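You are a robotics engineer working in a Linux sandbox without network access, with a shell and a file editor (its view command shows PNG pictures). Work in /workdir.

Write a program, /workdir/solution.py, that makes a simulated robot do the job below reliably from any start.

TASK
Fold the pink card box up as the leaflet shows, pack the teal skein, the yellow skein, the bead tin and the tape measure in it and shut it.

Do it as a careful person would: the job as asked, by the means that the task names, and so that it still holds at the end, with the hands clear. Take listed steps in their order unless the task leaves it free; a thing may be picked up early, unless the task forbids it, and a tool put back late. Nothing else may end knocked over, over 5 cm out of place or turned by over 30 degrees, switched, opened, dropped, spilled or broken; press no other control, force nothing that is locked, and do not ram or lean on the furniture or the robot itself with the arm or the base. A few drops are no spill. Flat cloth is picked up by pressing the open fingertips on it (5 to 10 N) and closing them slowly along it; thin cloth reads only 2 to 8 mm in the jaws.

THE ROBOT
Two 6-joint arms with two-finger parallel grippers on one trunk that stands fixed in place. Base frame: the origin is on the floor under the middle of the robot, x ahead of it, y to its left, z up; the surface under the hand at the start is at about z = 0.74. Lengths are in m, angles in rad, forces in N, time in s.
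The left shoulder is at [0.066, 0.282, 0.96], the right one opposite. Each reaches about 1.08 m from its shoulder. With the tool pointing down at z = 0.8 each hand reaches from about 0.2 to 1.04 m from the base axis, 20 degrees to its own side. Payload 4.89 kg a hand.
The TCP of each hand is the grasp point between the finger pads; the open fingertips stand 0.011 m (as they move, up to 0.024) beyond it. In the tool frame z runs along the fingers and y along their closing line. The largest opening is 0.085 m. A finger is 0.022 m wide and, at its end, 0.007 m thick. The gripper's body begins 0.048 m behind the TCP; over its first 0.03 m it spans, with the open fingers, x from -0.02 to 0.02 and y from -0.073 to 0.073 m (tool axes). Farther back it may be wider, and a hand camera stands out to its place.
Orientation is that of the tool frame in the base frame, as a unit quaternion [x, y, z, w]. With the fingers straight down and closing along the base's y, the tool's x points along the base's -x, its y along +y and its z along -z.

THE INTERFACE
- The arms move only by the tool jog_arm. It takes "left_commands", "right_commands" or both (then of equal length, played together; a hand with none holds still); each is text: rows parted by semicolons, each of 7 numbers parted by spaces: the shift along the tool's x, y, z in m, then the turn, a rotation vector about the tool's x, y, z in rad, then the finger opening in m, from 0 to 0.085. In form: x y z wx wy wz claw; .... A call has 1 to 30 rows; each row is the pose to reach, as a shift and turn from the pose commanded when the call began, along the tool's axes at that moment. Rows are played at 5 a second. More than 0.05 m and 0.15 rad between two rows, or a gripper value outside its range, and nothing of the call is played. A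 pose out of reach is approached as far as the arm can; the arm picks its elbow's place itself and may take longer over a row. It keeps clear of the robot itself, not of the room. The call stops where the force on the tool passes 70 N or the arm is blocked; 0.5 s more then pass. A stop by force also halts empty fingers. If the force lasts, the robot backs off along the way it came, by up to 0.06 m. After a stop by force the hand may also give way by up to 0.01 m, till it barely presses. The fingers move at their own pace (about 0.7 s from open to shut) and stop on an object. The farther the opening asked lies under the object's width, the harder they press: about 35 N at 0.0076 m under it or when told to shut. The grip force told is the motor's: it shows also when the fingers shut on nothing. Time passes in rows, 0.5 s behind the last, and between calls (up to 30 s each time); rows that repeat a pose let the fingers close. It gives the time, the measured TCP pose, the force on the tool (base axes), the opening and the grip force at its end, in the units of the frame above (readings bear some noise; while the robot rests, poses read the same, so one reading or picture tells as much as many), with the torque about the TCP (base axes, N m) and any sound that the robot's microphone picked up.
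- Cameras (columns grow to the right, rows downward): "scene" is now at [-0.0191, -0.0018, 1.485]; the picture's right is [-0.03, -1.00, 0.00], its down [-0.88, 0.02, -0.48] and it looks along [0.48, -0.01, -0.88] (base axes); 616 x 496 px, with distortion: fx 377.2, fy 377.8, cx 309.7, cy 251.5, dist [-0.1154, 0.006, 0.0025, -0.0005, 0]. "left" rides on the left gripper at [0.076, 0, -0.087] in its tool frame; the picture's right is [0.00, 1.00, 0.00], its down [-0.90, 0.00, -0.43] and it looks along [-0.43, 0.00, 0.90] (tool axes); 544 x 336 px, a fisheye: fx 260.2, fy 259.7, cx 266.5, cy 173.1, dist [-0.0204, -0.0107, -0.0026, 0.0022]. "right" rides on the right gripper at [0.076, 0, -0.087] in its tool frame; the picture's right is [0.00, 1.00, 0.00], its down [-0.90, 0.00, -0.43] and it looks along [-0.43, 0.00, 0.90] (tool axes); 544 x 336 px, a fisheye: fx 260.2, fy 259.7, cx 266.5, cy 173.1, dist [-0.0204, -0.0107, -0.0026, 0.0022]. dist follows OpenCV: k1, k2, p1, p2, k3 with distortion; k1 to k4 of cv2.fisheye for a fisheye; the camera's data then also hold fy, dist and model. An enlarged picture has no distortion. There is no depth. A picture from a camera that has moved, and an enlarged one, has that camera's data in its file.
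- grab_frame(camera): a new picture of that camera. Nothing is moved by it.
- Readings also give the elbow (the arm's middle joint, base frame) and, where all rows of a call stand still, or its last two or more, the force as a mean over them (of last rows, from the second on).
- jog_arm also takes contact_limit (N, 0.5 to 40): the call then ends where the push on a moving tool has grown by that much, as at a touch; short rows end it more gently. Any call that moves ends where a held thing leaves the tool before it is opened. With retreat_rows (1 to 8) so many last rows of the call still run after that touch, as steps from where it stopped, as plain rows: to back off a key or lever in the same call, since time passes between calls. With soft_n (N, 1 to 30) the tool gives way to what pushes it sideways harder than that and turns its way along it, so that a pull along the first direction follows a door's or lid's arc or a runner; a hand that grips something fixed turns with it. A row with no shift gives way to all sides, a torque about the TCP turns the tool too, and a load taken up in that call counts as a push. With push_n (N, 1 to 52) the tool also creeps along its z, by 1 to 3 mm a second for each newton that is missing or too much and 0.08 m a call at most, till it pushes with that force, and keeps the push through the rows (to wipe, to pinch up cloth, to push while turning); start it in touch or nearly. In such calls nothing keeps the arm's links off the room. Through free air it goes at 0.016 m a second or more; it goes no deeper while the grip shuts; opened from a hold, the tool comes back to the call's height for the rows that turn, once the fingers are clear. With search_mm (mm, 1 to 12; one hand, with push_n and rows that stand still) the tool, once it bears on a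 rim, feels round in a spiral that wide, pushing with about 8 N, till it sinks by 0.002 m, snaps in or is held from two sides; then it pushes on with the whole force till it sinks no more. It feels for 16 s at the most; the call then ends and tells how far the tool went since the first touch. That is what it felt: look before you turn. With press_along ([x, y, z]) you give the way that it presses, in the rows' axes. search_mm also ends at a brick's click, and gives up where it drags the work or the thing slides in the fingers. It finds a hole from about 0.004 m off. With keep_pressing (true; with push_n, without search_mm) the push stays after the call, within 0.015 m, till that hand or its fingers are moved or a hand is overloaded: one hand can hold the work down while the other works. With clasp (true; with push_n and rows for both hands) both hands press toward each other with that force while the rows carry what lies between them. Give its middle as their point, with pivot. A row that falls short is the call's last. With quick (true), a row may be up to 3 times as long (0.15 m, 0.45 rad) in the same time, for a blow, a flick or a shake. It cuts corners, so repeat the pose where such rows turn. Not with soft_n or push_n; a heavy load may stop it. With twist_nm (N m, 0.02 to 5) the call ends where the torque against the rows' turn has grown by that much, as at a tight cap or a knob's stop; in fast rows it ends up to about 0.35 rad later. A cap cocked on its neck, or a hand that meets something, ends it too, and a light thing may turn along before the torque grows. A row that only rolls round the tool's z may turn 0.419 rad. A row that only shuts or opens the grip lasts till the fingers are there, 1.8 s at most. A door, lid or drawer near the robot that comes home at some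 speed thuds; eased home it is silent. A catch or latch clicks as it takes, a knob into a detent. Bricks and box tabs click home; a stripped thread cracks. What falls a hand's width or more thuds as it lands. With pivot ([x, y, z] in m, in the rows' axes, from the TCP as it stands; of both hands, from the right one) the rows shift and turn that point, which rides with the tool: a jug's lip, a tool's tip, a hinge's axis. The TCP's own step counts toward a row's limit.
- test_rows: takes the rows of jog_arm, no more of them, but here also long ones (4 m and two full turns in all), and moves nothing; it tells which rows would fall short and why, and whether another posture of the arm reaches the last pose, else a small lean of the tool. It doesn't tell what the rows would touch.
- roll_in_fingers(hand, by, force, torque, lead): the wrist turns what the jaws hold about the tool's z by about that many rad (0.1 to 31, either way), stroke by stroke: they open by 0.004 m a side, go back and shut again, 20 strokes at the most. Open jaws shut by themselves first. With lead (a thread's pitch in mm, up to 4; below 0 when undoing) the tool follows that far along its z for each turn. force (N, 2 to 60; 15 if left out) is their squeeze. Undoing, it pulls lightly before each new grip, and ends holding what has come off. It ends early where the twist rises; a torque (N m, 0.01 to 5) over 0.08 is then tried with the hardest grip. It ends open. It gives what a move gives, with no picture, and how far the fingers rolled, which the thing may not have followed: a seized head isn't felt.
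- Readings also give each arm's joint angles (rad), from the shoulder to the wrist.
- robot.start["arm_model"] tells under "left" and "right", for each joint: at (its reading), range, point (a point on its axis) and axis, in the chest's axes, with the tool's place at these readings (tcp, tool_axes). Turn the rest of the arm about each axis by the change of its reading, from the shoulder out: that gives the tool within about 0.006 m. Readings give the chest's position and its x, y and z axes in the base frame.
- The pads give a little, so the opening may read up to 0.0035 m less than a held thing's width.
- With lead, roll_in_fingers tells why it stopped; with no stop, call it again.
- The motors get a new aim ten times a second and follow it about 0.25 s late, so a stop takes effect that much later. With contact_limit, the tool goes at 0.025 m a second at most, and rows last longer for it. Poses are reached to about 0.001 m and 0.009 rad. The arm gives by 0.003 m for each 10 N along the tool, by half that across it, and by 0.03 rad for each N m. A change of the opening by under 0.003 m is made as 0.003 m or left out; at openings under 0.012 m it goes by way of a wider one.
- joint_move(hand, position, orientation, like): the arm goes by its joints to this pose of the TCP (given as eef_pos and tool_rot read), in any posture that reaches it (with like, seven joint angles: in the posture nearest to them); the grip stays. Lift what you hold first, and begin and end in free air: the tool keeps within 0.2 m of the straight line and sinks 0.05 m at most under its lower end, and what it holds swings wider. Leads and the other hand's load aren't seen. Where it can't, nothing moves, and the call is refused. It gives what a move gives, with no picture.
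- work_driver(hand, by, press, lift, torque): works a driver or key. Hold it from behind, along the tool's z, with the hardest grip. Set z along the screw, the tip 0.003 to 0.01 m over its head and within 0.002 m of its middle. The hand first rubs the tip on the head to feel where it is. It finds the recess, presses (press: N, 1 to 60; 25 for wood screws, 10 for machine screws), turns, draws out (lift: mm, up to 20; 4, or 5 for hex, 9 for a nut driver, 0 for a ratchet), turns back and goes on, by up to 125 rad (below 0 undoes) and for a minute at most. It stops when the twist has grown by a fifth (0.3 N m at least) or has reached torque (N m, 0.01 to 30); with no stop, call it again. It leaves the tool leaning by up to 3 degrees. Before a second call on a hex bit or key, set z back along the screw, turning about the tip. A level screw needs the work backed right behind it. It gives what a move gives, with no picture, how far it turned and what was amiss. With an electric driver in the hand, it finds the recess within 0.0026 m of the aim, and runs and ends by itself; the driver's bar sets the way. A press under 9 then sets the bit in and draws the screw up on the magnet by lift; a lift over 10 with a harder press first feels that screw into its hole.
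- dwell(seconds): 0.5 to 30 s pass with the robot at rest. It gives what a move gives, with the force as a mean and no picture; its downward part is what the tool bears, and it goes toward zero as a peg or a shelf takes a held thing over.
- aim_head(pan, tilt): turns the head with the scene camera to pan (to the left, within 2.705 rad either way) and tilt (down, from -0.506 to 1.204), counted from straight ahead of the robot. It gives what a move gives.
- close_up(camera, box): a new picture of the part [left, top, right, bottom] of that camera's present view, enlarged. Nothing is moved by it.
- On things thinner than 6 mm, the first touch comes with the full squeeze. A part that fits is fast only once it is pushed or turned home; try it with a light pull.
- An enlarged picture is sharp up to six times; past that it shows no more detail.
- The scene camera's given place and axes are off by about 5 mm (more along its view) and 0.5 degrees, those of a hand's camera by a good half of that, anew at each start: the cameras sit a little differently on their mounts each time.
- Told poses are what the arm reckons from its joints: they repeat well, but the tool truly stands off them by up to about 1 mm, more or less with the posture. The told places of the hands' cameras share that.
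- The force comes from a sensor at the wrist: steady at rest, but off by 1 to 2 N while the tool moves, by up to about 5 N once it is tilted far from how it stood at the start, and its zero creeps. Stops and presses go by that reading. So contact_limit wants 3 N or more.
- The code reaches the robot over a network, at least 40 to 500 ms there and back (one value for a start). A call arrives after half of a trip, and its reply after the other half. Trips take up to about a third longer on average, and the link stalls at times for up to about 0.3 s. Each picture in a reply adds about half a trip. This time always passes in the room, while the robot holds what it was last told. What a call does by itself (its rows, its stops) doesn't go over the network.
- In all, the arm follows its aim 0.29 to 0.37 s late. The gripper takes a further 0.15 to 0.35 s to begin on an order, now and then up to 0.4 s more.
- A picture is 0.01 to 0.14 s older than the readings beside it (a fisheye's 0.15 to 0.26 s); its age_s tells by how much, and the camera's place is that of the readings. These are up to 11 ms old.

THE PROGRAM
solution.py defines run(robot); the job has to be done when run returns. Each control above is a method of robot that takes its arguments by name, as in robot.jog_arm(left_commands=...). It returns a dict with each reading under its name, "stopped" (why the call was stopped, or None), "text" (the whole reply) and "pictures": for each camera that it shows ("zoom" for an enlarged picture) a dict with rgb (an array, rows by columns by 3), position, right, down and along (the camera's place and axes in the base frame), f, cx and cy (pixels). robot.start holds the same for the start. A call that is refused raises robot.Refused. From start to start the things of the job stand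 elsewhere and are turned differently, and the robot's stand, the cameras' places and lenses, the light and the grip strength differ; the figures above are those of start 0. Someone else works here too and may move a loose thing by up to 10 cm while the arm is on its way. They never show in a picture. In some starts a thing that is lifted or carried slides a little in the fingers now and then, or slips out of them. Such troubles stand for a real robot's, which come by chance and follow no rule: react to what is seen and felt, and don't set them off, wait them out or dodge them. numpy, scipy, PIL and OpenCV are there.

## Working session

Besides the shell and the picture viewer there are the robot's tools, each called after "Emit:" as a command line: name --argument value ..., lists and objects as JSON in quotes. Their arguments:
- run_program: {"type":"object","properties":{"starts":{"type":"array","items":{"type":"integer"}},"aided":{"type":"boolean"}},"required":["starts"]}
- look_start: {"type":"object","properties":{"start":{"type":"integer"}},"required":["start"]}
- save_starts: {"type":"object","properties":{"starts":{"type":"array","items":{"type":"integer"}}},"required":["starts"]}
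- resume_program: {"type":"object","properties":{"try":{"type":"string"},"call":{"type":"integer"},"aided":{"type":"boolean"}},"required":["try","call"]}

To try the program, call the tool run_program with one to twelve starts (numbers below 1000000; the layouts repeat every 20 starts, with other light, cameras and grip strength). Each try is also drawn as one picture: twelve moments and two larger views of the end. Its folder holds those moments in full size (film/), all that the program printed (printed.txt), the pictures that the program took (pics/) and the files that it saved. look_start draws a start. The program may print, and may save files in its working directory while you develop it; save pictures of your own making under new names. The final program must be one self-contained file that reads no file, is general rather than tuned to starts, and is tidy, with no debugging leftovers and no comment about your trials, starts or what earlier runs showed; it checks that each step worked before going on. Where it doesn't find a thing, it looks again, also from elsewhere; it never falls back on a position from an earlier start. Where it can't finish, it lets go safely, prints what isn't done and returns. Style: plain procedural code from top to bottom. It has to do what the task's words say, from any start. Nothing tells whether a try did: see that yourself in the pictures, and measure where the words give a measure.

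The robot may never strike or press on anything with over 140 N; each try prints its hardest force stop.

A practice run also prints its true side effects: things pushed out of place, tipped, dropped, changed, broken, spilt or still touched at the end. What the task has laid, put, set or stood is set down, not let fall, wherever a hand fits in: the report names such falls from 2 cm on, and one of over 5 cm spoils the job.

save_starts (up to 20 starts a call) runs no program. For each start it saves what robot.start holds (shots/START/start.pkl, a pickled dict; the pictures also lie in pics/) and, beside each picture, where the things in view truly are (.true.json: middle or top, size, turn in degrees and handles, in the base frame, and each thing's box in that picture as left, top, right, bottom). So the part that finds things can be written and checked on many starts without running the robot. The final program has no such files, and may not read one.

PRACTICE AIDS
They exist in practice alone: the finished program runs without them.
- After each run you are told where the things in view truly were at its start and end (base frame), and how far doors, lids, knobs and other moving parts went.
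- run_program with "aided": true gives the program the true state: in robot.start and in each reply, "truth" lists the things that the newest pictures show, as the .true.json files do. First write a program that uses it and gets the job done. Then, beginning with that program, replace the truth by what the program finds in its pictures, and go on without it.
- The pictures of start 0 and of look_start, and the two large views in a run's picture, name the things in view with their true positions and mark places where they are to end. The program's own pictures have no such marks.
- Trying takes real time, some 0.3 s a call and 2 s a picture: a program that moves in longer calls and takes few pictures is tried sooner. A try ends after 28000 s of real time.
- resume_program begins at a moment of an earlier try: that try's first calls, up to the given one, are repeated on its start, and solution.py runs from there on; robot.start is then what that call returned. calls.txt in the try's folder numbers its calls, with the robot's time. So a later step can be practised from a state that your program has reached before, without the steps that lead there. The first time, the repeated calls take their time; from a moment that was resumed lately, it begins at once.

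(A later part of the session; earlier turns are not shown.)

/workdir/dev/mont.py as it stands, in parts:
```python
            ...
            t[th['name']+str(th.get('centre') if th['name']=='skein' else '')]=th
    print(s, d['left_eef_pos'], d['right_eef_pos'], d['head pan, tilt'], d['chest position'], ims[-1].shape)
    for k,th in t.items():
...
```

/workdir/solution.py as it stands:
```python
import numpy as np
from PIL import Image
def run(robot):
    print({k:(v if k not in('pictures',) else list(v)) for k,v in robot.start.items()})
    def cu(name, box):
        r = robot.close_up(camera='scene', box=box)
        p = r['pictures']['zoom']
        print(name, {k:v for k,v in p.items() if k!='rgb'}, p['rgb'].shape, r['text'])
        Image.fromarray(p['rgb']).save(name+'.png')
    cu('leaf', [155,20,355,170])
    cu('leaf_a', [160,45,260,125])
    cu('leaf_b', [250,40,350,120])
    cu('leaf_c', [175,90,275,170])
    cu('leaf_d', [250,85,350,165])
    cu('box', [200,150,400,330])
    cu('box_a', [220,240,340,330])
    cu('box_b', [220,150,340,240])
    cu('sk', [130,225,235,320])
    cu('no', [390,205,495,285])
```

```bash
cd /workdir; python3 -c "import mujoco; print(mujoco.__version__)"; python3 -c "
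import importlib.metadata as m
print(sorted((d.metadata['Name'],d.version) for d in m.distributions()))"
cat > dev/rect.py <<'EOF'
import numpy as np, json, cv2
from PIL import Image
c=np.array([0.408,0.028]); a=np.radians(4.4)
Y=np.array([np.cos(a),np.sin(a)]);X=np.array([Y[1],-Y[0]])
s=3.0
xs=np.arange(-150,150,1/s); ys=np.arange(280,-190,-1/s)
gx,gy=np.meshgrid(xs,ys)
P=np.dstack([c[0]+(gx*X[0]+gy*Y[0])/1000,c[1]+(gx*X[1]+gy*Y[1])/1000,np.full(gx.shape,0.743)])
out=None
for n in ('006','008','007'):
    j=json.load(open(f'runs/002_start0/pics/{n}_zoom.json')); im=np.array(Image.open(f'runs/002_start0/pics/{n}_zoom.png').convert('RGB'))
    d=P-j['position']; z=d@j['along']; u=d@j['right']/z*j['f']+j['cx']; v=d@j['down']/z*j['f']+j['cy']
    w=cv2.remap(im,u.astype('f4'),v.astype('f4'),cv2.INTER_CUBIC); ok=(u>1)&(v>1)&(u<614)&(v<498)
    if out is None: out=w
    else: out[ok]=w[ok]
out=np.clip(out*1.4,0,255).astype('u1')
for x in range(-140,150,20):
    cv2.line(out,(int((x+150)*s),0),(int((x+150)*s),8),(255,255,0));cv2.putText(out,str(x),(int((x+150)*s)-10,20),0,0.35,(255,255,0))
for y in range(-180,280,20):
    cv2.line(out,(0,int((280-y)*s)),(8,int((280-y)*s)),(255,255,0));cv2.putText(out,str(y),(10,int((280-y)*s)+4),0,0.35,(255,255,0))
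Image.fromarray(out).save('dev/rect.png')
EOF
python3 dev/rect.py
```

```text
3.10.0
[('PyOpenGL', '3.1.10'), ('absl-py', '2.2.2'), ('etils', '1.12.0'), ('fsspec', '2024.12.0'), ('glfw', '2.10.0'), ('importlib_resources', '6.4.4'), ('mujoco', '3.10.0'), ('numpy', '2.3.5'), ('opencv-python-headless', '4.12.0.88'), ('pillow', '12.3.0'), ('scipy', '1.16.1'), ('typing_extensions', '4.15.0'), ('zipp', '3.21.0')]
```

View /workdir/dev/rect.png

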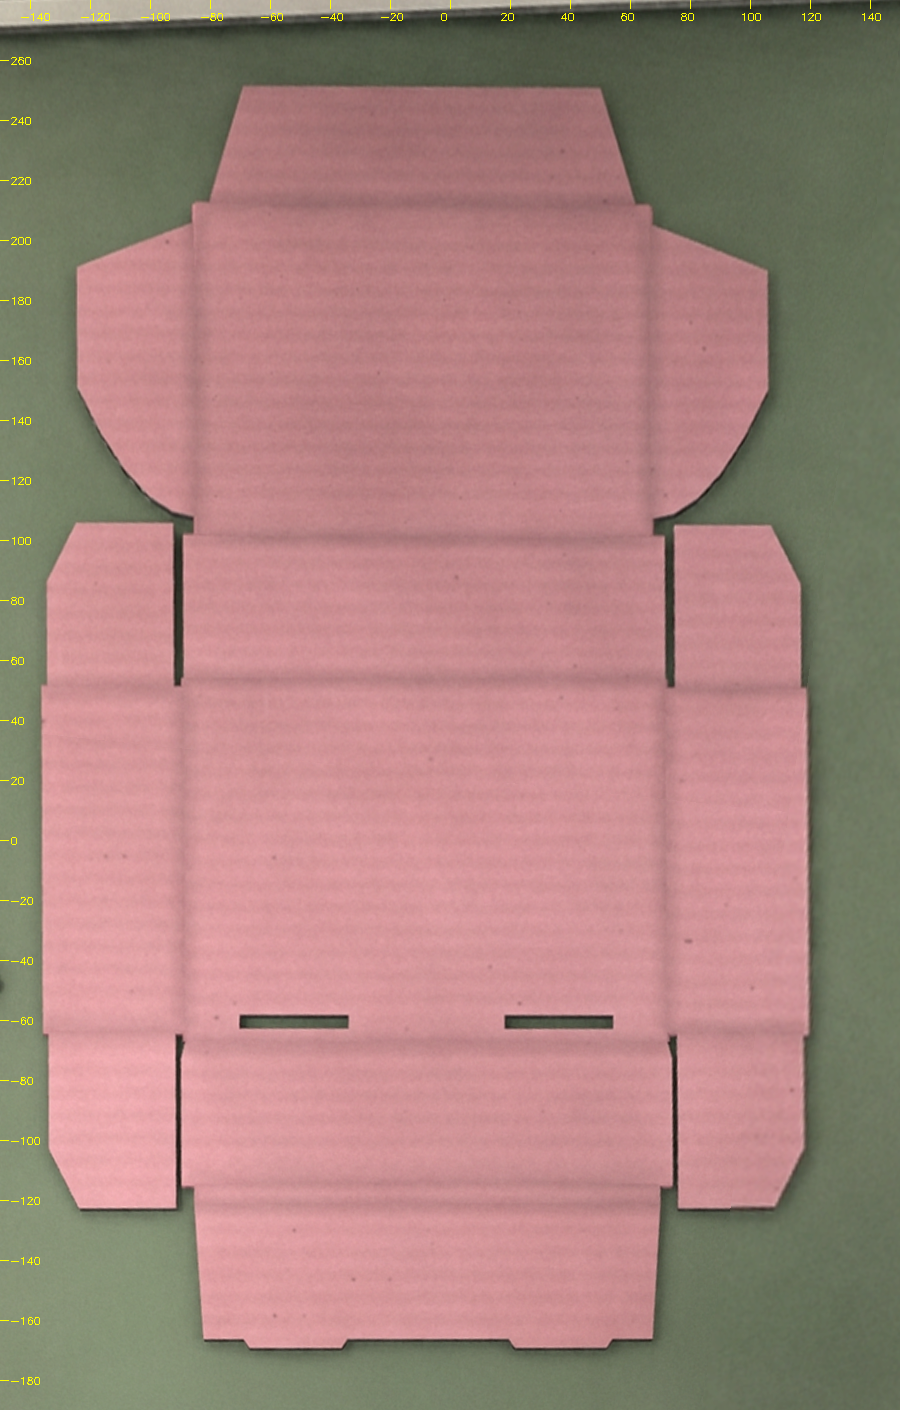

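```bash
cd /workdir; cat > dev/lib0.py <<'EOF'
import numpy as np, time
from PIL import Image
from scipy.spatial.transform import Rotation as Rot
HANDS=('left','right')
S={'cmd':{},'n':0}
def unit(v):
    v=np.array(v,float); return v/np.linalg.norm(v)
def tip_len(w):
    return 0.011+np.sqrt(0.0575**2-(w/2-0.0057)**2)-0.044
def meas(h):
    r=S['r']; return np.array(r[h+'_eef_pos']),Rot.from_quat(r[h+'_tool_rot']).as_matrix()
def sync(h):
    p,R=meas(h); S['cmd'][h]=(p,R,S['cmd'][h][2] if h in S['cmd'] else min(0.085,max(0,S['r'][h+'_width'])))
def init(robot):
    S['robot']=robot; S['r']=robot.start; S['T']={}
    for h in HANDS: sync(h)
    note(robot.start)
def note(r):
    for t in r.get('truth') or []:
        S['T'][t['name'].replace('pink card box ','')]=t
def boxframe():
    b=S['T']['pink card box']; a=np.radians(b['yaw'])
    S['B']=(np.array([b['centre'][0],b['centre'][1],0.74]),Rot.from_euler('z',a).as_matrix())
def frame(z,x):
    z=unit(z); x=np.array(x,float); x=unit(x-z*(x@z)); return np.array([x,np.cross(z,x),z]).T
def wp(tip,z,x,w=0.0):
    "tip in mm, box frame"
    o,B=S['B']; R=B@frame(z,x)
    return (o+B@np.array(tip)/1000-R[:,2]*tip_len(w),R,w)
def tipnow(h):
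    p,R=meas(h); o,B=S['B']; return B.T@(p+R[:,2]*tip_len(max(0,S['r'][h+'_width']))-o)*1000
def force(h):
    return S['B'][1].T@np.array(S['r'][h+'_ft_force'])
def rep(tag=''):
    print(f"{S['n']:3d} t={S['r']['time_s']:.1f} {tag}", ' | '.join(f"{h[0]} {np.round(tipnow(h),1)} F{np.round(force(h),1)} w{S['r'][h+'_width']*1000:.1f}" for h in HANDS), S['r']['stopped'] or '', [l for l in S['r']['text'].split('\n') if 'sound' in l.lower() or 'heard' in l.lower()] or '')
def call(name,**kw):
    r=getattr(S['robot'],name)(**kw); S['n']+=1
    if 'left_eef_pos' in r: S['r']=r
    note(r); return r
def move(left=None,right=None,step=0.04,turn=0.13,tag='',**kw):
    paths={h:(p if isinstance(p,list) else [p]) for h,p in (('left',left),('right',right)) if p is not None}
    n=max(len(p) for p in paths.values())
    rows={h:[] for h in paths}; cur={h:S['cmd'][h] for h in paths}
    for i in range(n):
        tg={h:p[min(i,len(p)-1)] for h,p in paths.items()}
        rv={h:Rot.from_matrix(cur[h][1].T@tg[h][1]).as_rotvec() for h in paths}
        k=int(np.ceil(max(1e-6,max(max(np.linalg.norm(tg[h][0]-cur[h][0])/step,np.linalg.norm(rv[h])/turn) for h in paths))))
        for h in paths:
            for j in range(1,k+1):
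                f=j/k; rows[h].append((cur[h][0]*(1-f)+tg[h][0]*f,cur[h][1]@Rot.from_rotvec(rv[h]*f).as_matrix(),cur[h][2]*(1-f)+tg[h][2]*f))
        cur=tg
    N=len(next(iter(rows.values())))
    for a in range(0,N,30):
        args={}
        for h in paths:
            p0,R0,_=S['cmd'][h]
            args[h+'_commands']='; '.join(' '.join(f'{v:.5f}' for v in (*(R0.T@(p-p0)),*Rot.from_matrix(R0.T@R).as_rotvec(),min(0.085,max(0,w)))) for p,R,w in rows[h][a:a+30])
        r=call('jog_arm',**args,**kw)
        for h in paths: S['cmd'][h]=rows[h][a:a+30][-1]
        if r['stopped'] or 'push_n' in kw:
            for h in paths: sync(h)
            if r['stopped']: break
    rep(tag)
    return r
def shift(h,d,w=None):
    p,R,w0=S['cmd'][h]; return (p+S['B'][1]@np.array(d)/1000,R,w0 if w is None else w)
def project(pic,P):
    import cv2
    d=np.atleast_2d(P)-pic['position']; c=np.c_[d@pic['right'],d@pic['down'],d@pic['along']]
    x,y=c[:,0]/c[:,2],c[:,1]/c[:,2]; k=pic.get('dist'); 
    if k is not None and pic.get('model')=='fisheye':
        r=np.hypot(c[:,0],c[:,1])+1e-12; t=np.arctan2(r,c[:,2]); td=t*(1+k[0]*t**2+k[1]*t**4+k[2]*t**6+k[3]*t**8); x,y=c[:,0]/r*td,c[:,1]/r*td
    elif k is not None:
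        r2=x*x+y*y; g=1+k[0]*r2+k[1]*r2**2+k[4]*r2**3; x,y=x*g+2*k[2]*x*y+k[3]*(r2+2*x*x),y*g+k[2]*(r2+2*y*y)+2*k[3]*x*y
    return np.c_[x*pic['f']+pic['cx'],y*pic.get('fy',pic['f'])+pic['cy']]
def angles():
    return ' '.join(f"{k}={t['now']}" for k,t in sorted(S['T'].items()) if 'now' in t and abs(t['now'])>0.5)
def snap(name,at=(0,0,20),half=70):
    if 'scene' not in S:
        S['scene']=S['robot'].start['pictures'].get('scene') or call('grab_frame',camera='scene')['pictures']['scene']
    o,B=S['B']; u,v=project(S['scene'],o+B@np.array(at)/1000)[0]
    r=call('close_up',camera='scene',box=[int(u-half),int(v-half*0.8),int(u+half),int(v+half*0.8)])
    Image.fromarray(r['pictures']['zoom']['rgb']).save(f"s{S['n']:03d}_{name}.png")
    b=S['T']['pink card box']; print('   snap',name,b['centre'],b['yaw'],b['tilt'],angles())
def grab(cam,name):
    r=call('grab_frame',camera=cam); Image.fromarray(r['pictures'][cam]['rgb']).save(f"s{S['n']:03d}_{name}.png"); return r['pictures'][cam]
def lean(deg,az):
    "finger direction for a hand that leans deg from the vertical toward azimuth az (box frame)"
    t,a=np.radians(deg),np.radians(az); return np.array([-np.sin(t)*np.cos(a),-np.sin(t)*np.sin(a),-np.cos(t)])
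EOF
cat > dev/e1.py <<'EOF'
def run(robot):
    init(robot); boxframe()
    zl=lean(35,180); xl=(0,-1,0)
    t0=time.time()
    r=move(left=wp((-30,0,60),zl,xl),right=wp((160,0,60),lean(0,0),(0,-1,0)))
    print(time.time()-t0, list(r), list(r['pictures']), r['text'])
    r=move(right=wp((160,0,8),lean(0,0),(0,-1,0)))
    r=move(right=wp((160,0,-6),lean(0,0),(0,-1,0)),step=0.001,contact_limit=4); print(r['text'])
    r=move(right=shift('right',(0,0,-1)));r=move(right=shift('right',(0,0,-1)));r=move(right=shift('right',(0,0,-1)))
    r=move(right=[wp((160,0,12),lean(0,0),(0,-1,0)),wp((110,0,12),lean(0,0),(0,-1,0))])
    r=move(right=wp((110,0,-6),lean(0,0),(0,-1,0)),step=0.001,contact_limit=4)
    r=move(right=shift('right',(0,0,-1)));r=move(right=shift('right',(0,0,-1)));r=move(right=shift('right',(0,0,-1)))
    r=move(right=wp((110,0,20),lean(0,0),(0,-1,0)))
    zr=lean(15,0); xr=(0,-1,0)
    move(left=wp((-30,0,14),zl,xl),right=wp((150,0,10),zr,xr))
    r=move(left=[shift('left',(0,0,-5))]*6,push_n=20,keep_pressing=True); print(r['text'])
    snap('held')
    move(right=wp((145,0,2.5),zr,xr))
    r=move(right=wp((130,0,2.5),zr,xr),step=0.001,contact_limit=5)
    snap('touch',(100,0,10),50)
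    p=tipnow('right'); x0=p[0]-1.0
    for a in (5,10,20,30,45,60,75,90):
        t=np.radians(a)
        move(right=wp((x0-48.5*(1-np.cos(t)),0,2.5+48.5*np.sin(t)*(1 if a<50 else 0)+(34 if a>=50 else 0)),zr,xr),step=0.002,tag=str(a))
        if a in(10,30,60,90): snap(f'a{a}',(100,0,10),50)
    move(right=wp((150,0,60),zr,xr),step=0.01)
    snap('rel',(100,0,10),50)
    call('dwell',seconds=10)
    snap('rel2',(100,0,10),50)
    print(time.time()-t0)
EOF
cat > dev/mk <<'EOF'
#!/bin/bash
cd /workdir; cat dev/lib0.py dev/$1.py > solution.py; python3 -m py_compile solution.py
EOF
chmod +x dev/mk; dev/mk e1
```

```text
(no output)
```

Emit:
run_program --starts '[6]' --aided true

```text
start 6: the program ran to its end; ended at 57 s after 34 calls; force stops 0; side effects: kit box is still touched; picture: runs/003_start6/film.png
truly, at the start (base frame, m): pink card box middle [0.526, 0.064, 0.741], turned -97.0 degrees; skein middle [0.577, 0.389, 0.757], turned -176.0 degrees; pink card box inside top [0.528, 0.064, 0.743], turned -97.0 degrees; skein middle [0.576, 0.309, 0.757], turned 175.0 degrees; bead tin middle [0.589, -0.173, 0.756], turned -42.0 degrees; tape measure middle [0.527, -0.229, 0.754], turned -20.0 degrees; skein board middle [0.577, 0.349, 0.743], turned 179.0 degrees; notions board middle [0.557, -0.201, 0.743], turned -50.0 degrees; pink card box right back ear middle [0.598, -0.051, 0.741], turned to 0.0 degrees (shut 90.0, open 0.0); pink card box right lid wing middle [0.682, -0.05, 0.741], turned to 0.0 degrees (shut 90.0, open 0.0); pink card box right side middle [0.513, -0.041, 0.741], turned to -0.0 degrees (shut 90.0, open 0.0); pink card box left side middle [0.539, 0.169, 0.741], turned to -0.0 degrees (shut 90.0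, open 0.0); pink card box left front ear middle [0.452, 0.18, 0.741], turned to -0.0 degrees (shut 90.0, open 0.0); pink card box left back ear middle [0.623, 0.159, 0.741], turned to 0.0 degrees (shut 90.0, open 0.0); pink card box right front ear middle [0.426, -0.03, 0.741], turned to -0.0 degrees (shut 90.0, open 0.0); pink card box back wall middle [0.611, 0.054, 0.741], turned to -0.0 degrees (shut 90.0, open 0.0)
truly, at the end (base frame, m): pink card box middle [0.527, 0.06, 0.741], turned -97.0 degrees; skein middle [0.577, 0.389, 0.757], turned -176.0 degrees; pink card box inside top [0.528, 0.06, 0.743], turned -97.0 degrees; skein middle [0.576, 0.309, 0.757], turned 175.0 degrees; bead tin middle [0.589, -0.173, 0.756], turned -42.0 degrees; tape measure middle [0.527, -0.229, 0.754], turned -20.0 degrees; pink card box left side middle [0.539, 0.165, 0.742], turned to 0.0 degrees (shut 90.0, open 0.0); pink card box right side middle [0.514, -0.045, 0.741], turned to 0.0 degrees (shut 90.0, open 0.0); pink card box front wall middle [0.441, 0.07, 0.742], turned to 0.0 degrees (shut 90.0, open 0.0); pink card box back wall middle [0.612, 0.049, 0.741], turned to 0.0 degrees (shut 90.0, open 0.0); pink card box left back ear middle [0.624, 0.154, 0.742], turned to 0.0 degrees (shut 90.0, open 0.0); pink card box left front ear middle [0.453, 0.175, 0.742], turned to -0.0 degrees (shut 90.0, open 0.0); pink card box wall top middle [0.414, 0.074, 0.742], turned to -0.0 degrees (shut 90.0, open 0.0); pink card box right front ear middle [0.427, -0.034, 0.742], turned to 0.0 degrees (shut 90.0, open 0.0); pink card box right back ear middle [0.598, -0.055, 0.742], turned to 0.0 degrees (shut 90.0, open 0.0); notions board middle [0.557, -0.201, 0.743], turned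 -50.0 degrees
truly, parts that move: pink card box right back ear turns from 90 (shut) to 0 (open) degrees: 0 at the start, 0 to 0 on the way, 0 at the end; pink card box right lid wing turns from 90 (shut) to 0 (open) degrees: 0 at the start, 0 to 0 on the way, 0 at the end; pink card box right side turns from 90 (shut) to 0 (open) degrees: -0 at the start, -0 to -0 on the way, 0 at the end; pink card box left side turns from 90 (shut) to 0 (open) degrees: -0 at the start, -0 to -0 on the way, 0 at the end; pink card box left front ear turns from 90 (shut) to 0 (open) degrees: -0 at the start, -0 to -0 on the way, -0 at the end; pink card box left back ear turns from 90 (shut) to 0 (open) degrees: 0 at the start, 0 to 0 on the way, 0 at the end; pink card box right front ear turns from 90 (shut) to 0 (open) degrees: -0 at the start, -0 to -0 on the way, 0 at the end; pink card box back wall turns from 90 (shut) to 0 (open) degrees: -0 at the start, -0 to -0 on the way, 0 at the end
0.4  0. ] w0.0  
time_s: 21.2
left_eef_pos: [0.5314, 0.1029, 0.7644]
left_tool_rot: [0.058, 0.952, -0.3, -0.018]
left_ft_force: [-3.4, 6.8, 18.7]
left_mean force: [-2.55, 5.42, 13.4]
left_still pressing with: 20
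left_ft_torque: [0.03, -0.03, 0.07]
left_width: 0.0
left_grasp_force: 34.2
left_joint angles: [0.091, 0.574, 0.0, 2.115, 2.669, 0.96, -0.037]
left_elbow: [0.2889, 0.392, 1.317]
right_eef_pos: [0.5067, -0.0911, 0.7733]
right_tool_rot: [0.062, 0.99, 0.128, 0.01]
right_ft_force: [0.5, 0.8, 0.0]
right_mean force: [0.55, 0.62, 0.02]
right_ft_torque: [-0.09, 0.04, -0.03]
right_width: 0.0
right_grasp_force: 32.0
right_joint angles: [0.284, 0.489, 0.0, 2.126, 2.723, 1.335, 0.422]
right_elbow: [0.2501, -0.357, 1.3349]
left joints allow a turn about the tool's z of: [2.967, -2.967]
chest position: [-0.0004, 0.0002, 0.9599]
chest axes: [[1.0, 0.0, 0.0003], [0.0, 1.0, -0.0001], [-0.0003, 0.0001, 1.0]]
head pan, tilt: [0.136, 0.932]
   snap held [0.526, 0.062, 0.741] -97.0 0 
 16 t=22.6  l [-24.2   0.8   4.6] F[-7.5 -1.9 17.8] w0.0 | r [145.6  -0.3   2.7] F[-0.1  0.5 -0.2] w0.0  
 17 t=26.3  l [-24.    0.8   4.6] F[-7.  -1.6 17.8] w0.0 | r [130.4   0.4   3. ] F[0.3 1.5 1.7] w0.0  
   snap touch [0.526, 0.061, 0.741] -97.0 0 
 19 t=28.1 5 l [-23.9   0.8   4.6] F[-6.7 -1.6 17.8] w0.0 | r [128.9   0.5   6.5] F[-0.2  0.1 -0.4] w0.0  
 20 t=29.6 10 l [-23.8   0.7   4.6] F[-6.3 -1.6 17.9] w0.0 | r [ 1.29e+02 -1.00e-01  1.05e+01] F[-0.3 -0.  -0.7] w0.0  
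   snap a10 [0.526, 0.061, 0.741] -97.0 0 
 22 t=31.7 20 l [-23.7   0.8   4.6] F[-6.8 -4.9 21.2] w0.0 | r [127.1   0.8  18.9] F[ 0.  -0.1 -0.5] w0.0  
 23 t=33.5 30 l [-23.7   0.9   4.6] F[-6.5 -4.4 20.9] w0.0 | r [1.235e+02 1.000e-01 2.660e+01] F[ 0.   0.  -0.8] w0.0  
   snap a30 [0.526, 0.061, 0.741] -97.0 0 
 25 t=36.1 45 l [-23.7   0.8   4.5] F[-6.4 -4.4 21. ] w0.0 | r [115.8  -0.5  36.9] F[ 0.1  0.1 -1.3] w0.0  
 26 t=38.0 60 l [-23.7   0.8   4.5] F[-6.3 -4.4 21.4] w0.0 | r [105.7   0.5  36.2] F[-0.1  0.4 -0.4] w0.0  
   snap a60 [0.526, 0.06, 0.741] -97.0 0 
 28 t=40.3 75 l [-23.6   1.    4.5] F[-5.9 -4.  20.7] w0.0 | r [94.2  0.  36.8] F[ 0.  -0.1 -0.6] w0.0  
 29 t=42.6 90 l [-23.5   1.    4.5] F[-5.9 -3.8 20.9] w0.0 | r [81.4  0.2 36.8] F[-0.   0.2 -0.8] w0.0  
   snap a90 [0.526, 0.06, 0.741] -97.0 0 
 31 t=45.3  l [-23.4   1.    4.5] F[-5.8 -3.6 20.9] w0.0 | r [150.5  -0.7  60.1] F[-0.8 -0.3 -0.5] w0.0  
   snap rel [0.526, 0.06, 0.741] -97.0 0 
   snap rel2 [0.527, 0.06, 0.741] -97.0 0 
77.09913372993469
```

```bash
cd /workdir; d=$(ls -d runs/* | tail -1); cat $d/printed.txt | cut -c1-260; ls $d
```

```text
  1 t=2.5  l [-30.2  -0.4  60.2] F[-0.7 -0.9  1.7] w0.0 | r [160.2  -0.4  60.5] F[-0.7  0.   0.1] w0.0  
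1.6529834270477295 ['stopped', 'text', 'time_s', 'left_eef_pos', 'left_tool_rot', 'left_ft_force', 'left_ft_torque', 'left_width', 'left_grasp_force', 'left_joint angles', 'left_elbow', 'right_eef_pos', 'right_tool_rot', 'right_ft_force', 'right_ft_torque', 'r
left_eef_pos: [0.531, 0.1077, 0.8201]
left_tool_rot: [0.058, 0.952, -0.298, -0.019]
left_ft_force: [-0.8, 0.8, 1.7]
left_ft_torque: [0.01, -0.09, 0.03]
left_width: 0.0
left_grasp_force: 34.7
left_joint angles: [0.084, 0.436, 0.0, 2.105, 2.513, 0.963, -0.047]
left_elbow: [0.2381, 0.398, 1.345]
right_eef_pos: [0.5061, -0.0949, 0.8247]
right_tool_rot: [0.058, 0.998, -0.001, -0.001]
right_ft_force: [0.1, 0.7, 0.1]
right_ft_torque: [-0.07, 0.01, 0.0]
right_width: 0.0
right_grasp_force: 32.5
right_joint angles: [0.386, 0.401, 0.0, 1.981, 2.379, 1.571, 0.503]
right_elbow: [0.211, -0.351, 1.351]
left joints allow a turn about the tool's z of: [2.967, -2.967]
right joints allow a turn about the tool's z of: [2.443, -3.491]
chest position: [0.0, 0.0001, 0.9599]
chest axes: [[1.0, 0.0, -0.0001], [0.0, 1.0, 0.0], [0.0001, 0.0, 1.0]]
head pan, tilt: [0.136, 0.932]
  2 t=3.7  l [-30.   -0.4  60.2] F[-1.  -1.   1.5] w0.0 | r [160.2  -0.6   8.4] F[-0.3 -0.4  0.4] w0.0  
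  3 t=6.7  l [-30.1  -0.3  60.2] F[-0.9 -0.9  1.7] w0.0 | r [ 1.598e+02 -1.000e-01 -1.000e-01] F[-0.5 -0.8  0.8] w0.0 stopped in row 12 (right hand): the force on the tool changed by as much as was asked; the commanded pose now lies on the row's line, as far a
time_s: 6.7
left_eef_pos: [0.531, 0.1077, 0.8201]
left_tool_rot: [0.058, 0.952, -0.299, -0.018]
left_ft_force: [-0.8, 1.0, 1.7]
left_ft_torque: [-0.02, -0.09, 0.04]
left_width: 0.0
left_grasp_force: 34.7
left_joint angles: [0.082, 0.436, 0.0, 2.107, 2.515, 0.962, -0.047]
left_elbow: [0.2389, 0.3981, 1.3453]
right_eef_pos: [0.5065, -0.0946, 0.7641]
right_tool_rot: [0.058, 0.998, -0.001, -0.001]
right_ft_force: [-0.7, 0.6, 0.8]
right_ft_torque: [-0.07, -0.13, -0.03]
right_width: 0.0
right_grasp_force: 32.0
right_joint angles: [0.384, 0.524, 0.0, 2.011, 2.531, 1.571, 0.501]
right_elbow: [0.2539, -0.3341, 1.328]
right joints allow a turn about the tool's z of: [2.443, -3.491]
chest position: [-0.0001, 0.0001, 0.9599]
chest axes: [[1.0, 0.0, 0.0], [0.0, 1.0, 0.0], [0.0, 0.0, 1.0]]
head pan, tilt: [0.136, 0.932]
stopped in row 12 (right hand): the force on the tool changed by as much as was asked; the commanded pose now lies on the row's line, as far along as the tool got
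  4 t=7.7  l [-30.1  -0.4  60.2] F[-0.8 -0.8  1.7] w0.0 | r [ 1.598e+02 -2.000e-01 -1.000e-01] F[ 0.3 -1.3  2.8] w0.0  
  5 t=8.6  l [-30.1  -0.4  60.2] F[-1.  -0.9  1.7] w0.0 | r [ 1.598e+02 -1.000e-01 -1.000e-01] F[ 0.4 -2.   5.2] w0.0  
  6 t=9.6  l [-30.1  -0.5  60.3] F[-1.  -0.9  1.7] w0.0 | r [ 1.598e+02 -1.000e-01 -1.000e-01] F[ 0.8 -2.5  7.5] w0.0  
  7 t=10.9  l [-30.   -0.4  60.2] F[-0.6 -0.8  1.7] w0.0 | r [110.2  -0.3  12.2] F[-0.2 -0.6 -0.4] w0.0  
  8 t=14.1  l [-30.1  -0.3  60.2] F[-0.6 -0.9  2. ] w0.0 | r [110.2  -0.2   3. ] F[-0.6 -0.5  0.8] w0.0 stopped in row 13 (right hand): the force on the tool changed by as much as was asked; the commanded pose now lies on the row's line, as far along as the to
  9 t=15.1  l [-30.1  -0.4  60.2] F[-0.7 -0.9  2. ] w0.0 | r [110.2  -0.2   2.9] F[-0.2 -0.9  2.6] w0.0  
 10 t=16.0  l [-30.1  -0.4  60.2] F[-0.7 -0.8  1.8] w0.0 | r [110.2  -0.2   2.9] F[-0.  -1.5  5. ] w0.0  
 11 t=16.9  l [-30.   -0.5  60.3] F[-0.6 -0.7  1.8] w0.0 | r [110.3  -0.2   2.8] F[ 0.5 -2.1  7.4] w0.0  
 12 t=17.9  l [-30.1  -0.4  60.2] F[-0.7 -0.8  1.8] w0.0 | r [110.1   0.6  20. ] F[-0.1 -0.7 -0.4] w0.0  
 13 t=19.2  l [-29.9  -0.4  14. ] F[-0.8 -1.4  2. ] w0.0 | r [149.9   0.   10.8] F[-0.5  0.3  0.1] w0.0  
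 14 t=21.2  l [-25.4   0.6   4.6] F[-6.3 -4.2 18.7] w0.0 | r [ 1.501e+02 -1.000e-01  9.900e+00] F[-0.9  0.4  0. ] w0.0  
time_s: 21.2
left_eef_pos: [0.5314, 0.1029, 0.7644]
left_tool_rot: [0.058, 0.952, -0.3, -0.018]
left_ft_force: [-3.4, 6.8, 18.7]
left_mean force: [-2.55, 5.42, 13.4]
left_still pressing with: 20
left_ft_torque: [0.03, -0.03, 0.07]
left_width: 0.0
left_grasp_force: 34.2
left_joint angles: [0.091, 0.574, 0.0, 2.115, 2.669, 0.96, -0.037]
left_elbow: [0.2889, 0.392, 1.317]
right_eef_pos: [0.5067, -0.0911, 0.7733]
right_tool_rot: [0.062, 0.99, 0.128, 0.01]
right_ft_force: [0.5, 0.8, 0.0]
right_mean force: [0.55, 0.62, 0.02]
right_ft_torque: [-0.09, 0.04, -0.03]
right_width: 0.0
right_grasp_force: 32.0
right_joint angles: [0.284, 0.489, 0.0, 2.126, 2.723, 1.335, 0.422]
right_elbow: [0.2501, -0.357, 1.3349]
left joints allow a turn about the tool's z of: [2.967, -2.967]
chest position: [-0.0004, 0.0002, 0.9599]
chest axes: [[1.0, 0.0, 0.0003], [0.0, 1.0, -0.0001], [-0.0003, 0.0001, 1.0]]
head pan, tilt: [0.136, 0.932]
   snap held [0.526, 0.062, 0.741] -97.0 0 
 16 t=22.6  l [-24.2   0.8   4.6] F[-7.5 -1.9 17.8] w0.0 | r [145.6  -0.3   2.7] F[-0.1  0.5 -0.2] w0.0  
 17 t=26.3  l [-24.    0.8   4.6] F[-7.  -1.6 17.8] w0.0 | r [130.4   0.4   3. ] F[0.3 1.5 1.7] w0.0  
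   snap touch [0.526, 0.061, 0.741] -97.0 0 
 19 t=28.1 5 l [-23.9   0.8   4.6] F[-6.7 -1.6 17.8] w0.0 | r [128.9   0.5   6.5] F[-0.2  0.1 -0.4] w0.0  
 20 t=29.6 10 l [-23.8   0.7   4.6] F[-6.3 -1.6 17.9] w0.0 | r [ 1.29e+02 -1.00e-01  1.05e+01] F[-0.3 -0.  -0.7] w0.0  
   snap a10 [0.526, 0.061, 0.741] -97.0 0 
 22 t=31.7 20 l [-23.7   0.8   4.6] F[-6.8 -4.9 21.2] w0.0 | r [127.1   0.8  18.9] F[ 0.  -0.1 -0.5] w0.0  
 23 t=33.5 30 l [-23.7   0.9   4.6] F[-6.5 -4.4 20.9] w0.0 | r [1.235e+02 1.000e-01 2.660e+01] F[ 0.   0.  -0.8] w0.0  
   snap a30 [0.526, 0.061, 0.741] -97.0 0 
 25 t=36.1 45 l [-23.7   0.8   4.5] F[-6.4 -4.4 21. ] w0.0 | r [115.8  -0.5  36.9] F[ 0.1  0.1 -1.3] w0.0  
 26 t=38.0 60 l [-23.7   0.8   4.5] F[-6.3 -4.4 21.4] w0.0 | r [105.7   0.5  36.2] F[-0.1  0.4 -0.4] w0.0  
   snap a60 [0.526, 0.06, 0.741] -97.0 0 
 28 t=40.3 75 l [-23.6   1.    4.5] F[-5.9 -4.  20.7] w0.0 | r [94.2  0.  36.8] F[ 0.  -0.1 -0.6] w0.0  
 29 t=42.6 90 l [-23.5   1.    4.5] F[-5.9 -3.8 20.9] w0.0 | r [81.4  0.2 36.8] F[-0.   0.2 -0.8] w0.0  
   snap a90 [0.526, 0.06, 0.741] -97.0 0 
 31 t=45.3  l [-23.4   1.    4.5] F[-5.8 -3.6 20.9] w0.0 | r [150.5  -0.7  60.1] F[-0.8 -0.3 -0.5] w0.0  
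   snap rel [0.526, 0.06, 0.741] -97.0 0 
   snap rel2 [0.527, 0.06, 0.741] -97.0 0 
77.09913372993469
calls.txt
film
film.png
pics
printed.txt
s015_held.png
s018_touch.png
s021_a10.png
s024_a30.png
s027_a60.png
s030_a90.png
s032_rel.png
s034_rel2.png
solution.py
```

View /workdir/runs/003_start6/s018_touch.png

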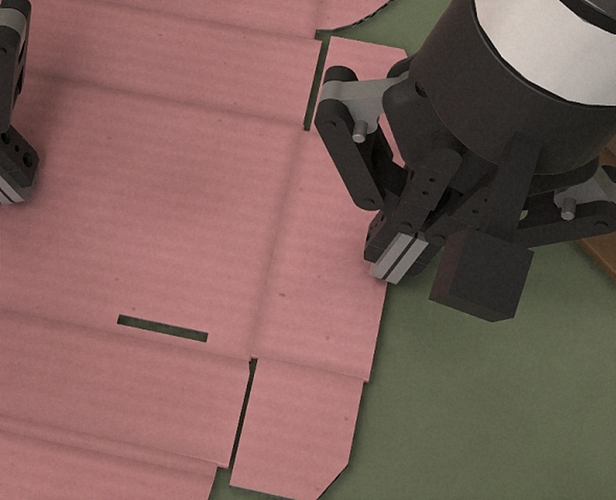

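```bash
cd /workdir; python3 - <<'EOF'
s=open('dev/lib0.py').read()
a=s.index('def rep('); b=s.index('def call(')
s=s[:a]+'''def f1(v): return '('+' '.join(f'{x:.1f}' for x in v)+')'
def rep(tag='',hs=HANDS):
    extra=[l for l in S['r']['text'].split('\\n') if any(k in l.lower() for k in('sound','heard','click'))]
    print(f"{S['n']} {tag}", ' | '.join(f"{h[0]}{f1(tipnow(h))} F{f1(force(h))} w{S['r'][h+'_width']*1000:.0f}" for h in hs), (S['r']['stopped'] or '')[:70], extra or '')
'''+s[b:]
s=s.replace("    rep(tag)\n","    if tag or r['stopped']: rep(tag,list(paths))\n")
open('dev/lib0.py','w').write(s)
EOF
cat > dev/e2.py <<'EOF'
import pickle
def run(robot):
    init(robot); boxframe()
    V=lean(0,0)
    zl=lean(25,180); xl=(0,-1,0)
    move(left=wp((-40,0,60),zl,xl),right=wp((150,0,60),V,(1,0,0)))
    move(left=wp((-40,0,6),zl,xl),right=wp((150,0,0.8),V,(1,0,0)))
    move(left=wp((-40,0,-2),zl,xl),step=0.002,tag='press')
    move(right=wp((130,0,0.8),V,(1,0,0)),step=0.001,contact_limit=4)
    x0=tipnow('right')[0]-1.5
    move(right=wp((x0,0,0.8),V,(1,0,0)),tag='in')
    snap('touch',(100,0,10),50)
    def side():
        return S['T'].get('right side',{}).get('now')
    for a in (4,8,14,20,30,40,50):
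        t=np.radians(a)
        move(right=wp((x0-48.5*(1-np.cos(t))+(1.5*np.sin(t)),0,0.8+48.5*np.sin(t)*min(1,1-(a-20)/150)),V,(1,0,0)),step=0.002,tag=str(a))
        if a in(8,20,40): snap(f'a{a}',(100,0,10),50)
    for x in (115,105,94.5):
        move(right=wp((x,0,28),V,(1,0,0)),step=0.003,tag=str(x))
    snap('90',(100,0,10),50)
    move(right=wp((150,0,28),V,(1,0,0)),step=0.005)
    snap('rel',(100,0,10),50)
    call('dwell',seconds=10)
    snap('rel2',(100,0,10),50)
    for x in (94.5,80,68):
        move(right=wp((145,0,12),V,(1,0,0)),step=0.005)
        move(right=[wp((125,0,15),V,(1,0,0)),wp((100,0,30),V,(1,0,0)),wp((x,0,30),V,(1,0,0))],step=0.004,tag=str(x))
        snap('over',(100,0,10),50)
        move(right=wp((150,0,30),V,(1,0,0)),step=0.005)
        snap('rel',(100,0,10),50)
    call('dwell',seconds=20)
    snap('rel2',(100,0,10),50)
    # gripper portraits
    move(left=wp((-200,0,200),zl,xl),right=wp((150,0,100),V,(1,0,0)))
    sc=S['scene']; out=[]
    P=np.array([0.45,-0.12,0.98]); view=unit(P-sc['position'])
    z=unit(np.cross(view,[1,0,0])); z=z if z[1]>0 else -z
    for x,w in ((-view,0),(-view,0.04),(-view,0.085),(np.cross(z,view),0)):
        R=frame(z,x); move(right=[(P+0.06*z,R,w)]*4)
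        u,v=project(sc,P-0.01*z)[0]
        r=call('close_up',camera='scene',box=[int(u-75),int(v-60),int(u+75),int(v+60)])
        out.append((r['pictures']['zoom'],meas('right'),w))
    pickle.dump(out,open('port.pkl','wb'))
EOF
dev/mk e2
```

```text
(no output)
```

Emit:
run_program --starts '[6]' --aided true

```text
start 6: the program ran to its end; ended at 111 s after 50 calls; force stops 0; side effects: none; picture: runs/004_start6/film.png
truly, at the start (base frame, m): pink card box middle [0.526, 0.064, 0.741], turned -97.0 degrees; skein middle [0.577, 0.389, 0.757], turned -176.0 degrees; pink card box inside top [0.528, 0.064, 0.743], turned -97.0 degrees; skein middle [0.576, 0.309, 0.757], turned 175.0 degrees; bead tin middle [0.589, -0.173, 0.756], turned -42.0 degrees; tape measure middle [0.527, -0.229, 0.754], turned -20.0 degrees; skein board middle [0.577, 0.349, 0.743], turned 179.0 degrees; notions board middle [0.557, -0.201, 0.743], turned -50.0 degrees; pink card box right back ear middle [0.598, -0.051, 0.741], turned to 0.0 degrees (shut 90.0, open 0.0); pink card box right lid wing middle [0.682, -0.05, 0.741], turned to 0.0 degrees (shut 90.0, open 0.0); pink card box right side middle [0.513, -0.041, 0.741], turned to -0.0 degrees (shut 90.0, open 0.0); pink card box left side middle [0.539, 0.169, 0.741], turned to -0.0 degrees (shut 90.0, open 0.0); pink card box left front ear middle [0.452, 0.18, 0.741], turned to -0.0 degrees (shut 90.0, open 0.0); pink card box left back ear middle [0.623, 0.159, 0.741], turned to 0.0 degrees (shut 90.0, open 0.0); pink card box right front ear middle [0.426, -0.03, 0.741], turned to -0.0 degrees (shut 90.0, open 0.0); pink card box back wall middle [0.611, 0.054, 0.741], turned to -0.0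 degrees (shut 90.0, open 0.0)
truly, at the end (base frame, m): pink card box middle [0.526, 0.065, 0.742], turned -97.0 degrees; skein middle [0.577, 0.389, 0.757], turned -176.0 degrees; pink card box inside top [0.528, 0.065, 0.743], turned -97.0 degrees; skein middle [0.576, 0.309, 0.757], turned 175.0 degrees; bead tin middle [0.589, -0.173, 0.756], turned -42.0 degrees; tape measure middle [0.527, -0.229, 0.754], turned -20.0 degrees; pink card box right front ear middle [0.427, -0.03, 0.742], turned to -0.0 degrees (shut 90.0, open 0.0); pink card box right side middle [0.513, -0.04, 0.742], turned to 1.2 degrees (shut 90.0, open 0.0); skein board middle [0.577, 0.349, 0.743], turned 179.0 degrees; pink card box left side middle [0.539, 0.17, 0.742], turned to 0.0 degrees (shut 90.0, open 0.0); pink card box front wall middle [0.441, 0.075, 0.742], turned to 0.0 degrees (shut 90.0, open 0.0); pink card box left back ear middle [0.623, 0.159, 0.742], turned to 0.0 degrees (shut 90.0, open 0.0); pink card box left front ear middle [0.452, 0.18, 0.742], turned to 0.0 degrees (shut 90.0, open 0.0); pink card box wall top middle [0.414, 0.078, 0.742], turned to -0.0 degrees (shut 90.0, open 0.0); pink card box right back ear middle [0.598, -0.05, 0.742], turned to -0.0 degrees (shut 90.0, open 0.0); pink card box inner wall middle [0.387, 0.081, 0.742], turned to 0.0 degrees (shut 90.0, open 0.0)
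truly, parts that move: pink card box right back ear turns from 90 (shut) to 0 (open) degrees: 0 at the start, 0 to 0 on the way, -0 at the end; pink card box right lid wing turns from 90 (shut) to 0 (open) degrees: 0 at the start, 0 to 0 on the way, -0 at the end; pink card box right side turns from 90 (shut) to 0 (open) degrees: -0 at the start, -0 to 1.9 on the way, 1.2 at the end; pink card box left side turns from 90 (shut) to 0 (open) degrees: -0 at the start, -0 to -0 on the way, 0 at the end; pink card box left front ear turns from 90 (shut) to 0 (open) degrees: -0 at the start, -0 to -0 on the way, 0 at the end; pink card box left back ear turns from 90 (shut) to 0 (open) degrees: 0 at the start, 0 to 0 on the way, 0 at the end; pink card box right front ear turns from 90 (shut) to 0 (open) degrees: -0 at the start, -0 to -0 on the way, -0 at the end; pink card box back wall turns from 90 (shut) to 0 (open) degrees: -0 at the start, -0 to -0 on the way, -0 at the end
3 press l(-39.9 0.2 3.8) F(-0.8 -4.3 16.3) w0  
4  r(140.3 -0.9 1.2) F(0.3 -0.3 -0.5) w0 stopped in row 13 (right hand): the force on the tool changed by as mu 
5 in r(139.9 0.4 0.9) F(2.5 -0.3 -0.1) w0  
   snap touch [0.526, 0.065, 0.741] -97.0 0 
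7 4 r(140.0 0.3 3.7) F(2.5 -0.6 -0.5) w0  
8 8 r(138.8 0.2 7.6) F(-0.3 -0.6 -0.4) w0  
   snap a8 [0.526, 0.065, 0.741] -97.0 0 right side=1.3
10 14 r(138.1 0.3 12.2) F(-0.3 -0.3 -0.7) w0  
11 20 r(136.9 0.8 17.4) F(-0.3 -0.1 -0.6) w0  
   snap a20 [0.526, 0.065, 0.741] -97.0 0 right side=1.3
13 30 r(133.3 0.6 23.3) F(0.3 -0.7 -0.6) w0  
14 40 r(128.5 -0.0 27.7) F(-0.3 -0.2 -0.3) w0  
   snap a40 [0.526, 0.065, 0.741] -97.0 0 right side=1.3
16 50 r(122.8 0.8 29.9) F(0.0 -0.4 -0.7) w0  
17 115 r(115.5 0.4 28.3) F(-0.2 -0.6 -0.5) w0  
18 105 r(104.8 0.6 28.1) F(-0.1 -0.8 -0.4) w0  
19 94.5 r(95.0 0.6 28.3) F(-0.1 -0.2 -0.6) w0  
   snap 90 [0.526, 0.065, 0.741] -97.0 0 right side=1.3
   snap rel [0.526, 0.065, 0.741] -97.0 0 right side=1.2
   snap rel2 [0.526, 0.065, 0.741] -97.0 0 right side=1.2
26 94.5 r(94.5 0.5 29.6) F(-0.2 -0.0 0.0) w0  
   snap over [0.526, 0.065, 0.741] -97.0 0 right side=1.2
   snap rel [0.526, 0.065, 0.741] -97.0 0 right side=1.2
31 80 r(80.2 0.0 29.9) F(0.3 -0.2 -0.6) w0  
   snap over [0.526, 0.065, 0.741] -97.0 0 right side=1.2
   snap rel [0.526, 0.065, 0.741] -97.0 0 right side=1.2
36 68 r(68.1 0.4 29.9) F(-0.1 -0.1 -0.1) w0  
   snap over [0.526, 0.065, 0.741] -97.0 0 right side=1.2
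   snap rel [0.526, 0.065, 0.741] -97.0 0 right side=1.2
   snap rel2 [0.526, 0.064, 0.741] -97.0 0 right side=1.2
```

```bash
cd /workdir; d=$(ls -d runs/* | tail -1); cat $d/printed.txt | cut -c1-200; ls $d
```

```text
3 press l(-39.9 0.2 3.8) F(-0.8 -4.3 16.3) w0  
4  r(140.3 -0.9 1.2) F(0.3 -0.3 -0.5) w0 stopped in row 13 (right hand): the force on the tool changed by as mu 
5 in r(139.9 0.4 0.9) F(2.5 -0.3 -0.1) w0  
   snap touch [0.526, 0.065, 0.741] -97.0 0 
7 4 r(140.0 0.3 3.7) F(2.5 -0.6 -0.5) w0  
8 8 r(138.8 0.2 7.6) F(-0.3 -0.6 -0.4) w0  
   snap a8 [0.526, 0.065, 0.741] -97.0 0 right side=1.3
10 14 r(138.1 0.3 12.2) F(-0.3 -0.3 -0.7) w0  
11 20 r(136.9 0.8 17.4) F(-0.3 -0.1 -0.6) w0  
   snap a20 [0.526, 0.065, 0.741] -97.0 0 right side=1.3
13 30 r(133.3 0.6 23.3) F(0.3 -0.7 -0.6) w0  
14 40 r(128.5 -0.0 27.7) F(-0.3 -0.2 -0.3) w0  
   snap a40 [0.526, 0.065, 0.741] -97.0 0 right side=1.3
16 50 r(122.8 0.8 29.9) F(0.0 -0.4 -0.7) w0  
17 115 r(115.5 0.4 28.3) F(-0.2 -0.6 -0.5) w0  
18 105 r(104.8 0.6 28.1) F(-0.1 -0.8 -0.4) w0  
19 94.5 r(95.0 0.6 28.3) F(-0.1 -0.2 -0.6) w0  
   snap 90 [0.526, 0.065, 0.741] -97.0 0 right side=1.3
   snap rel [0.526, 0.065, 0.741] -97.0 0 right side=1.2
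   snap rel2 [0.526, 0.065, 0.741] -97.0 0 right side=1.2
26 94.5 r(94.5 0.5 29.6) F(-0.2 -0.0 0.0) w0  
   snap over [0.526, 0.065, 0.741] -97.0 0 right side=1.2
   snap rel [0.526, 0.065, 0.741] -97.0 0 right side=1.2
31 80 r(80.2 0.0 29.9) F(0.3 -0.2 -0.6) w0  
   snap over [0.526, 0.065, 0.741] -97.0 0 right side=1.2
   snap rel [0.526, 0.065, 0.741] -97.0 0 right side=1.2
36 68 r(68.1 0.4 29.9) F(-0.1 -0.1 -0.1) w0  
   snap over [0.526, 0.065, 0.741] -97.0 0 right side=1.2
   snap rel [0.526, 0.065, 0.741] -97.0 0 right side=1.2
   snap rel2 [0.526, 0.064, 0.741] -97.0 0 right side=1.2
calls.txt
film
film.png
pics
port.pkl
printed.txt
s006_touch.png
s009_a8.png
s012_a20.png
s015_a40.png
s020_90.png
s022_rel.png
s024_rel2.png
s027_over.png
s029_rel.png
s032_over.png
s034_rel.png
s037_over.png
s039_rel.png
s041_rel2.png
solution.py
```

```bash
cd /workdir; cat > dev/port.py <<'EOF'
import pickle, numpy as np, cv2
from PIL import Image
out=pickle.load(open('runs/004_start6/port.pkl','rb')); ims=[]
for i,(pic,(p,R),w) in enumerate(out):
    s=3.0; a=np.arange(-100,100,1/s); b=np.arange(-180,40,1/s); ga,gb=np.meshgrid(a,b)
    ax=R[:,1] if i<3 else R[:,0]
    P=p+ga[...,None]*ax/1000+gb[...,None]*R[:,2]/1000
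    d=P-pic['position']; z=d@pic['along']; u=d@pic['right']/z*pic['f']+pic['cx']; v=d@pic['down']/z*pic['f']+pic['cy']
    im=cv2.remap(pic['rgb'],u.astype('f4'),v.astype('f4'),cv2.INTER_CUBIC); im=(255*(im/255.)**0.55).astype('u1')
    for x in range(-80,100,20): cv2.line(im,(int((x+100)*s),650),(int((x+100)*s),660),(255,255,0));cv2.putText(im,str(x),(int((x+100)*s)-10,645),0,0.4,(255,255,0))
    for y in range(-160,40,20): cv2.line(im,(0,int((y+180)*s)),(8,int((y+180)*s)),(255,255,0));cv2.putText(im,str(y),(10,int((y+180)*s)+4),0,0.4,(255,255,0))
    ims.append(im)
Image.fromarray(np.vstack([np.hstack(ims[:2]),np.hstack(ims[2:])])).save('dev/port.png')
EOF
python3 dev/port.py
cat > dev/e3.py <<'EOF'
def run(robot):
    init(robot); boxframe()
    V=lean(0,0)
    zl=lean(25,180); xl=(0,-1,0)
    move(left=wp((-40,0,60),zl,xl),right=wp((150,0,60),V,(1,0,0)))
    move(left=wp((-40,0,6),zl,xl),right=wp((150,0,0.8),V,(1,0,0)))
    move(left=wp((-40,0,-5),zl,xl),step=0.002,tag='press')
    move(right=wp((134,0,0.8),V,(1,0,0)),step=0.002,tag='in')
    x0=134
    for a in (2,4,6,8,12,16,20,30,40,50):
        t=np.radians(a)
        move(right=wp((x0+4*min(1,a/30)-48.5*(1-np.cos(t))+(1.5*np.sin(t)),0,0.8+48.5*np.sin(t)*min(1,1-(a-20)/150)),V,(1,0,0)),step=0.002,tag=str(a))
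        if a in(4,8,20,40): snap(f'a{a}',(100,0,10),50)
    if S['T']['right side']['now']<10: return
    for x in (115,105,94.5):
        move(right=wp((x,0,28),V,(1,0,0)),step=0.003,tag=str(x))
    snap('90',(100,0,10),50)
    move(right=wp((150,0,28),V,(1,0,0)),step=0.005)
    snap('rel',(100,0,10),50)
    call('dwell',seconds=10)
    snap('rel2',(100,0,10),50)
    for x in (94.5,80,68):
        move(right=wp((145,0,12),V,(1,0,0)),step=0.005)
        move(right=[wp((125,0,15),V,(1,0,0)),wp((100,0,30),V,(1,0,0)),wp((x,0,30),V,(1,0,0))],step=0.004,tag=str(x))
        snap('over',(100,0,10),50)
        move(right=wp((150,0,30),V,(1,0,0)),step=0.005)
        snap('rel',(100,0,10),50)
    call('dwell',seconds=20)
    snap('rel2',(100,0,10),50)
EOF
dev/mk e3
```

```text
(no output)
```

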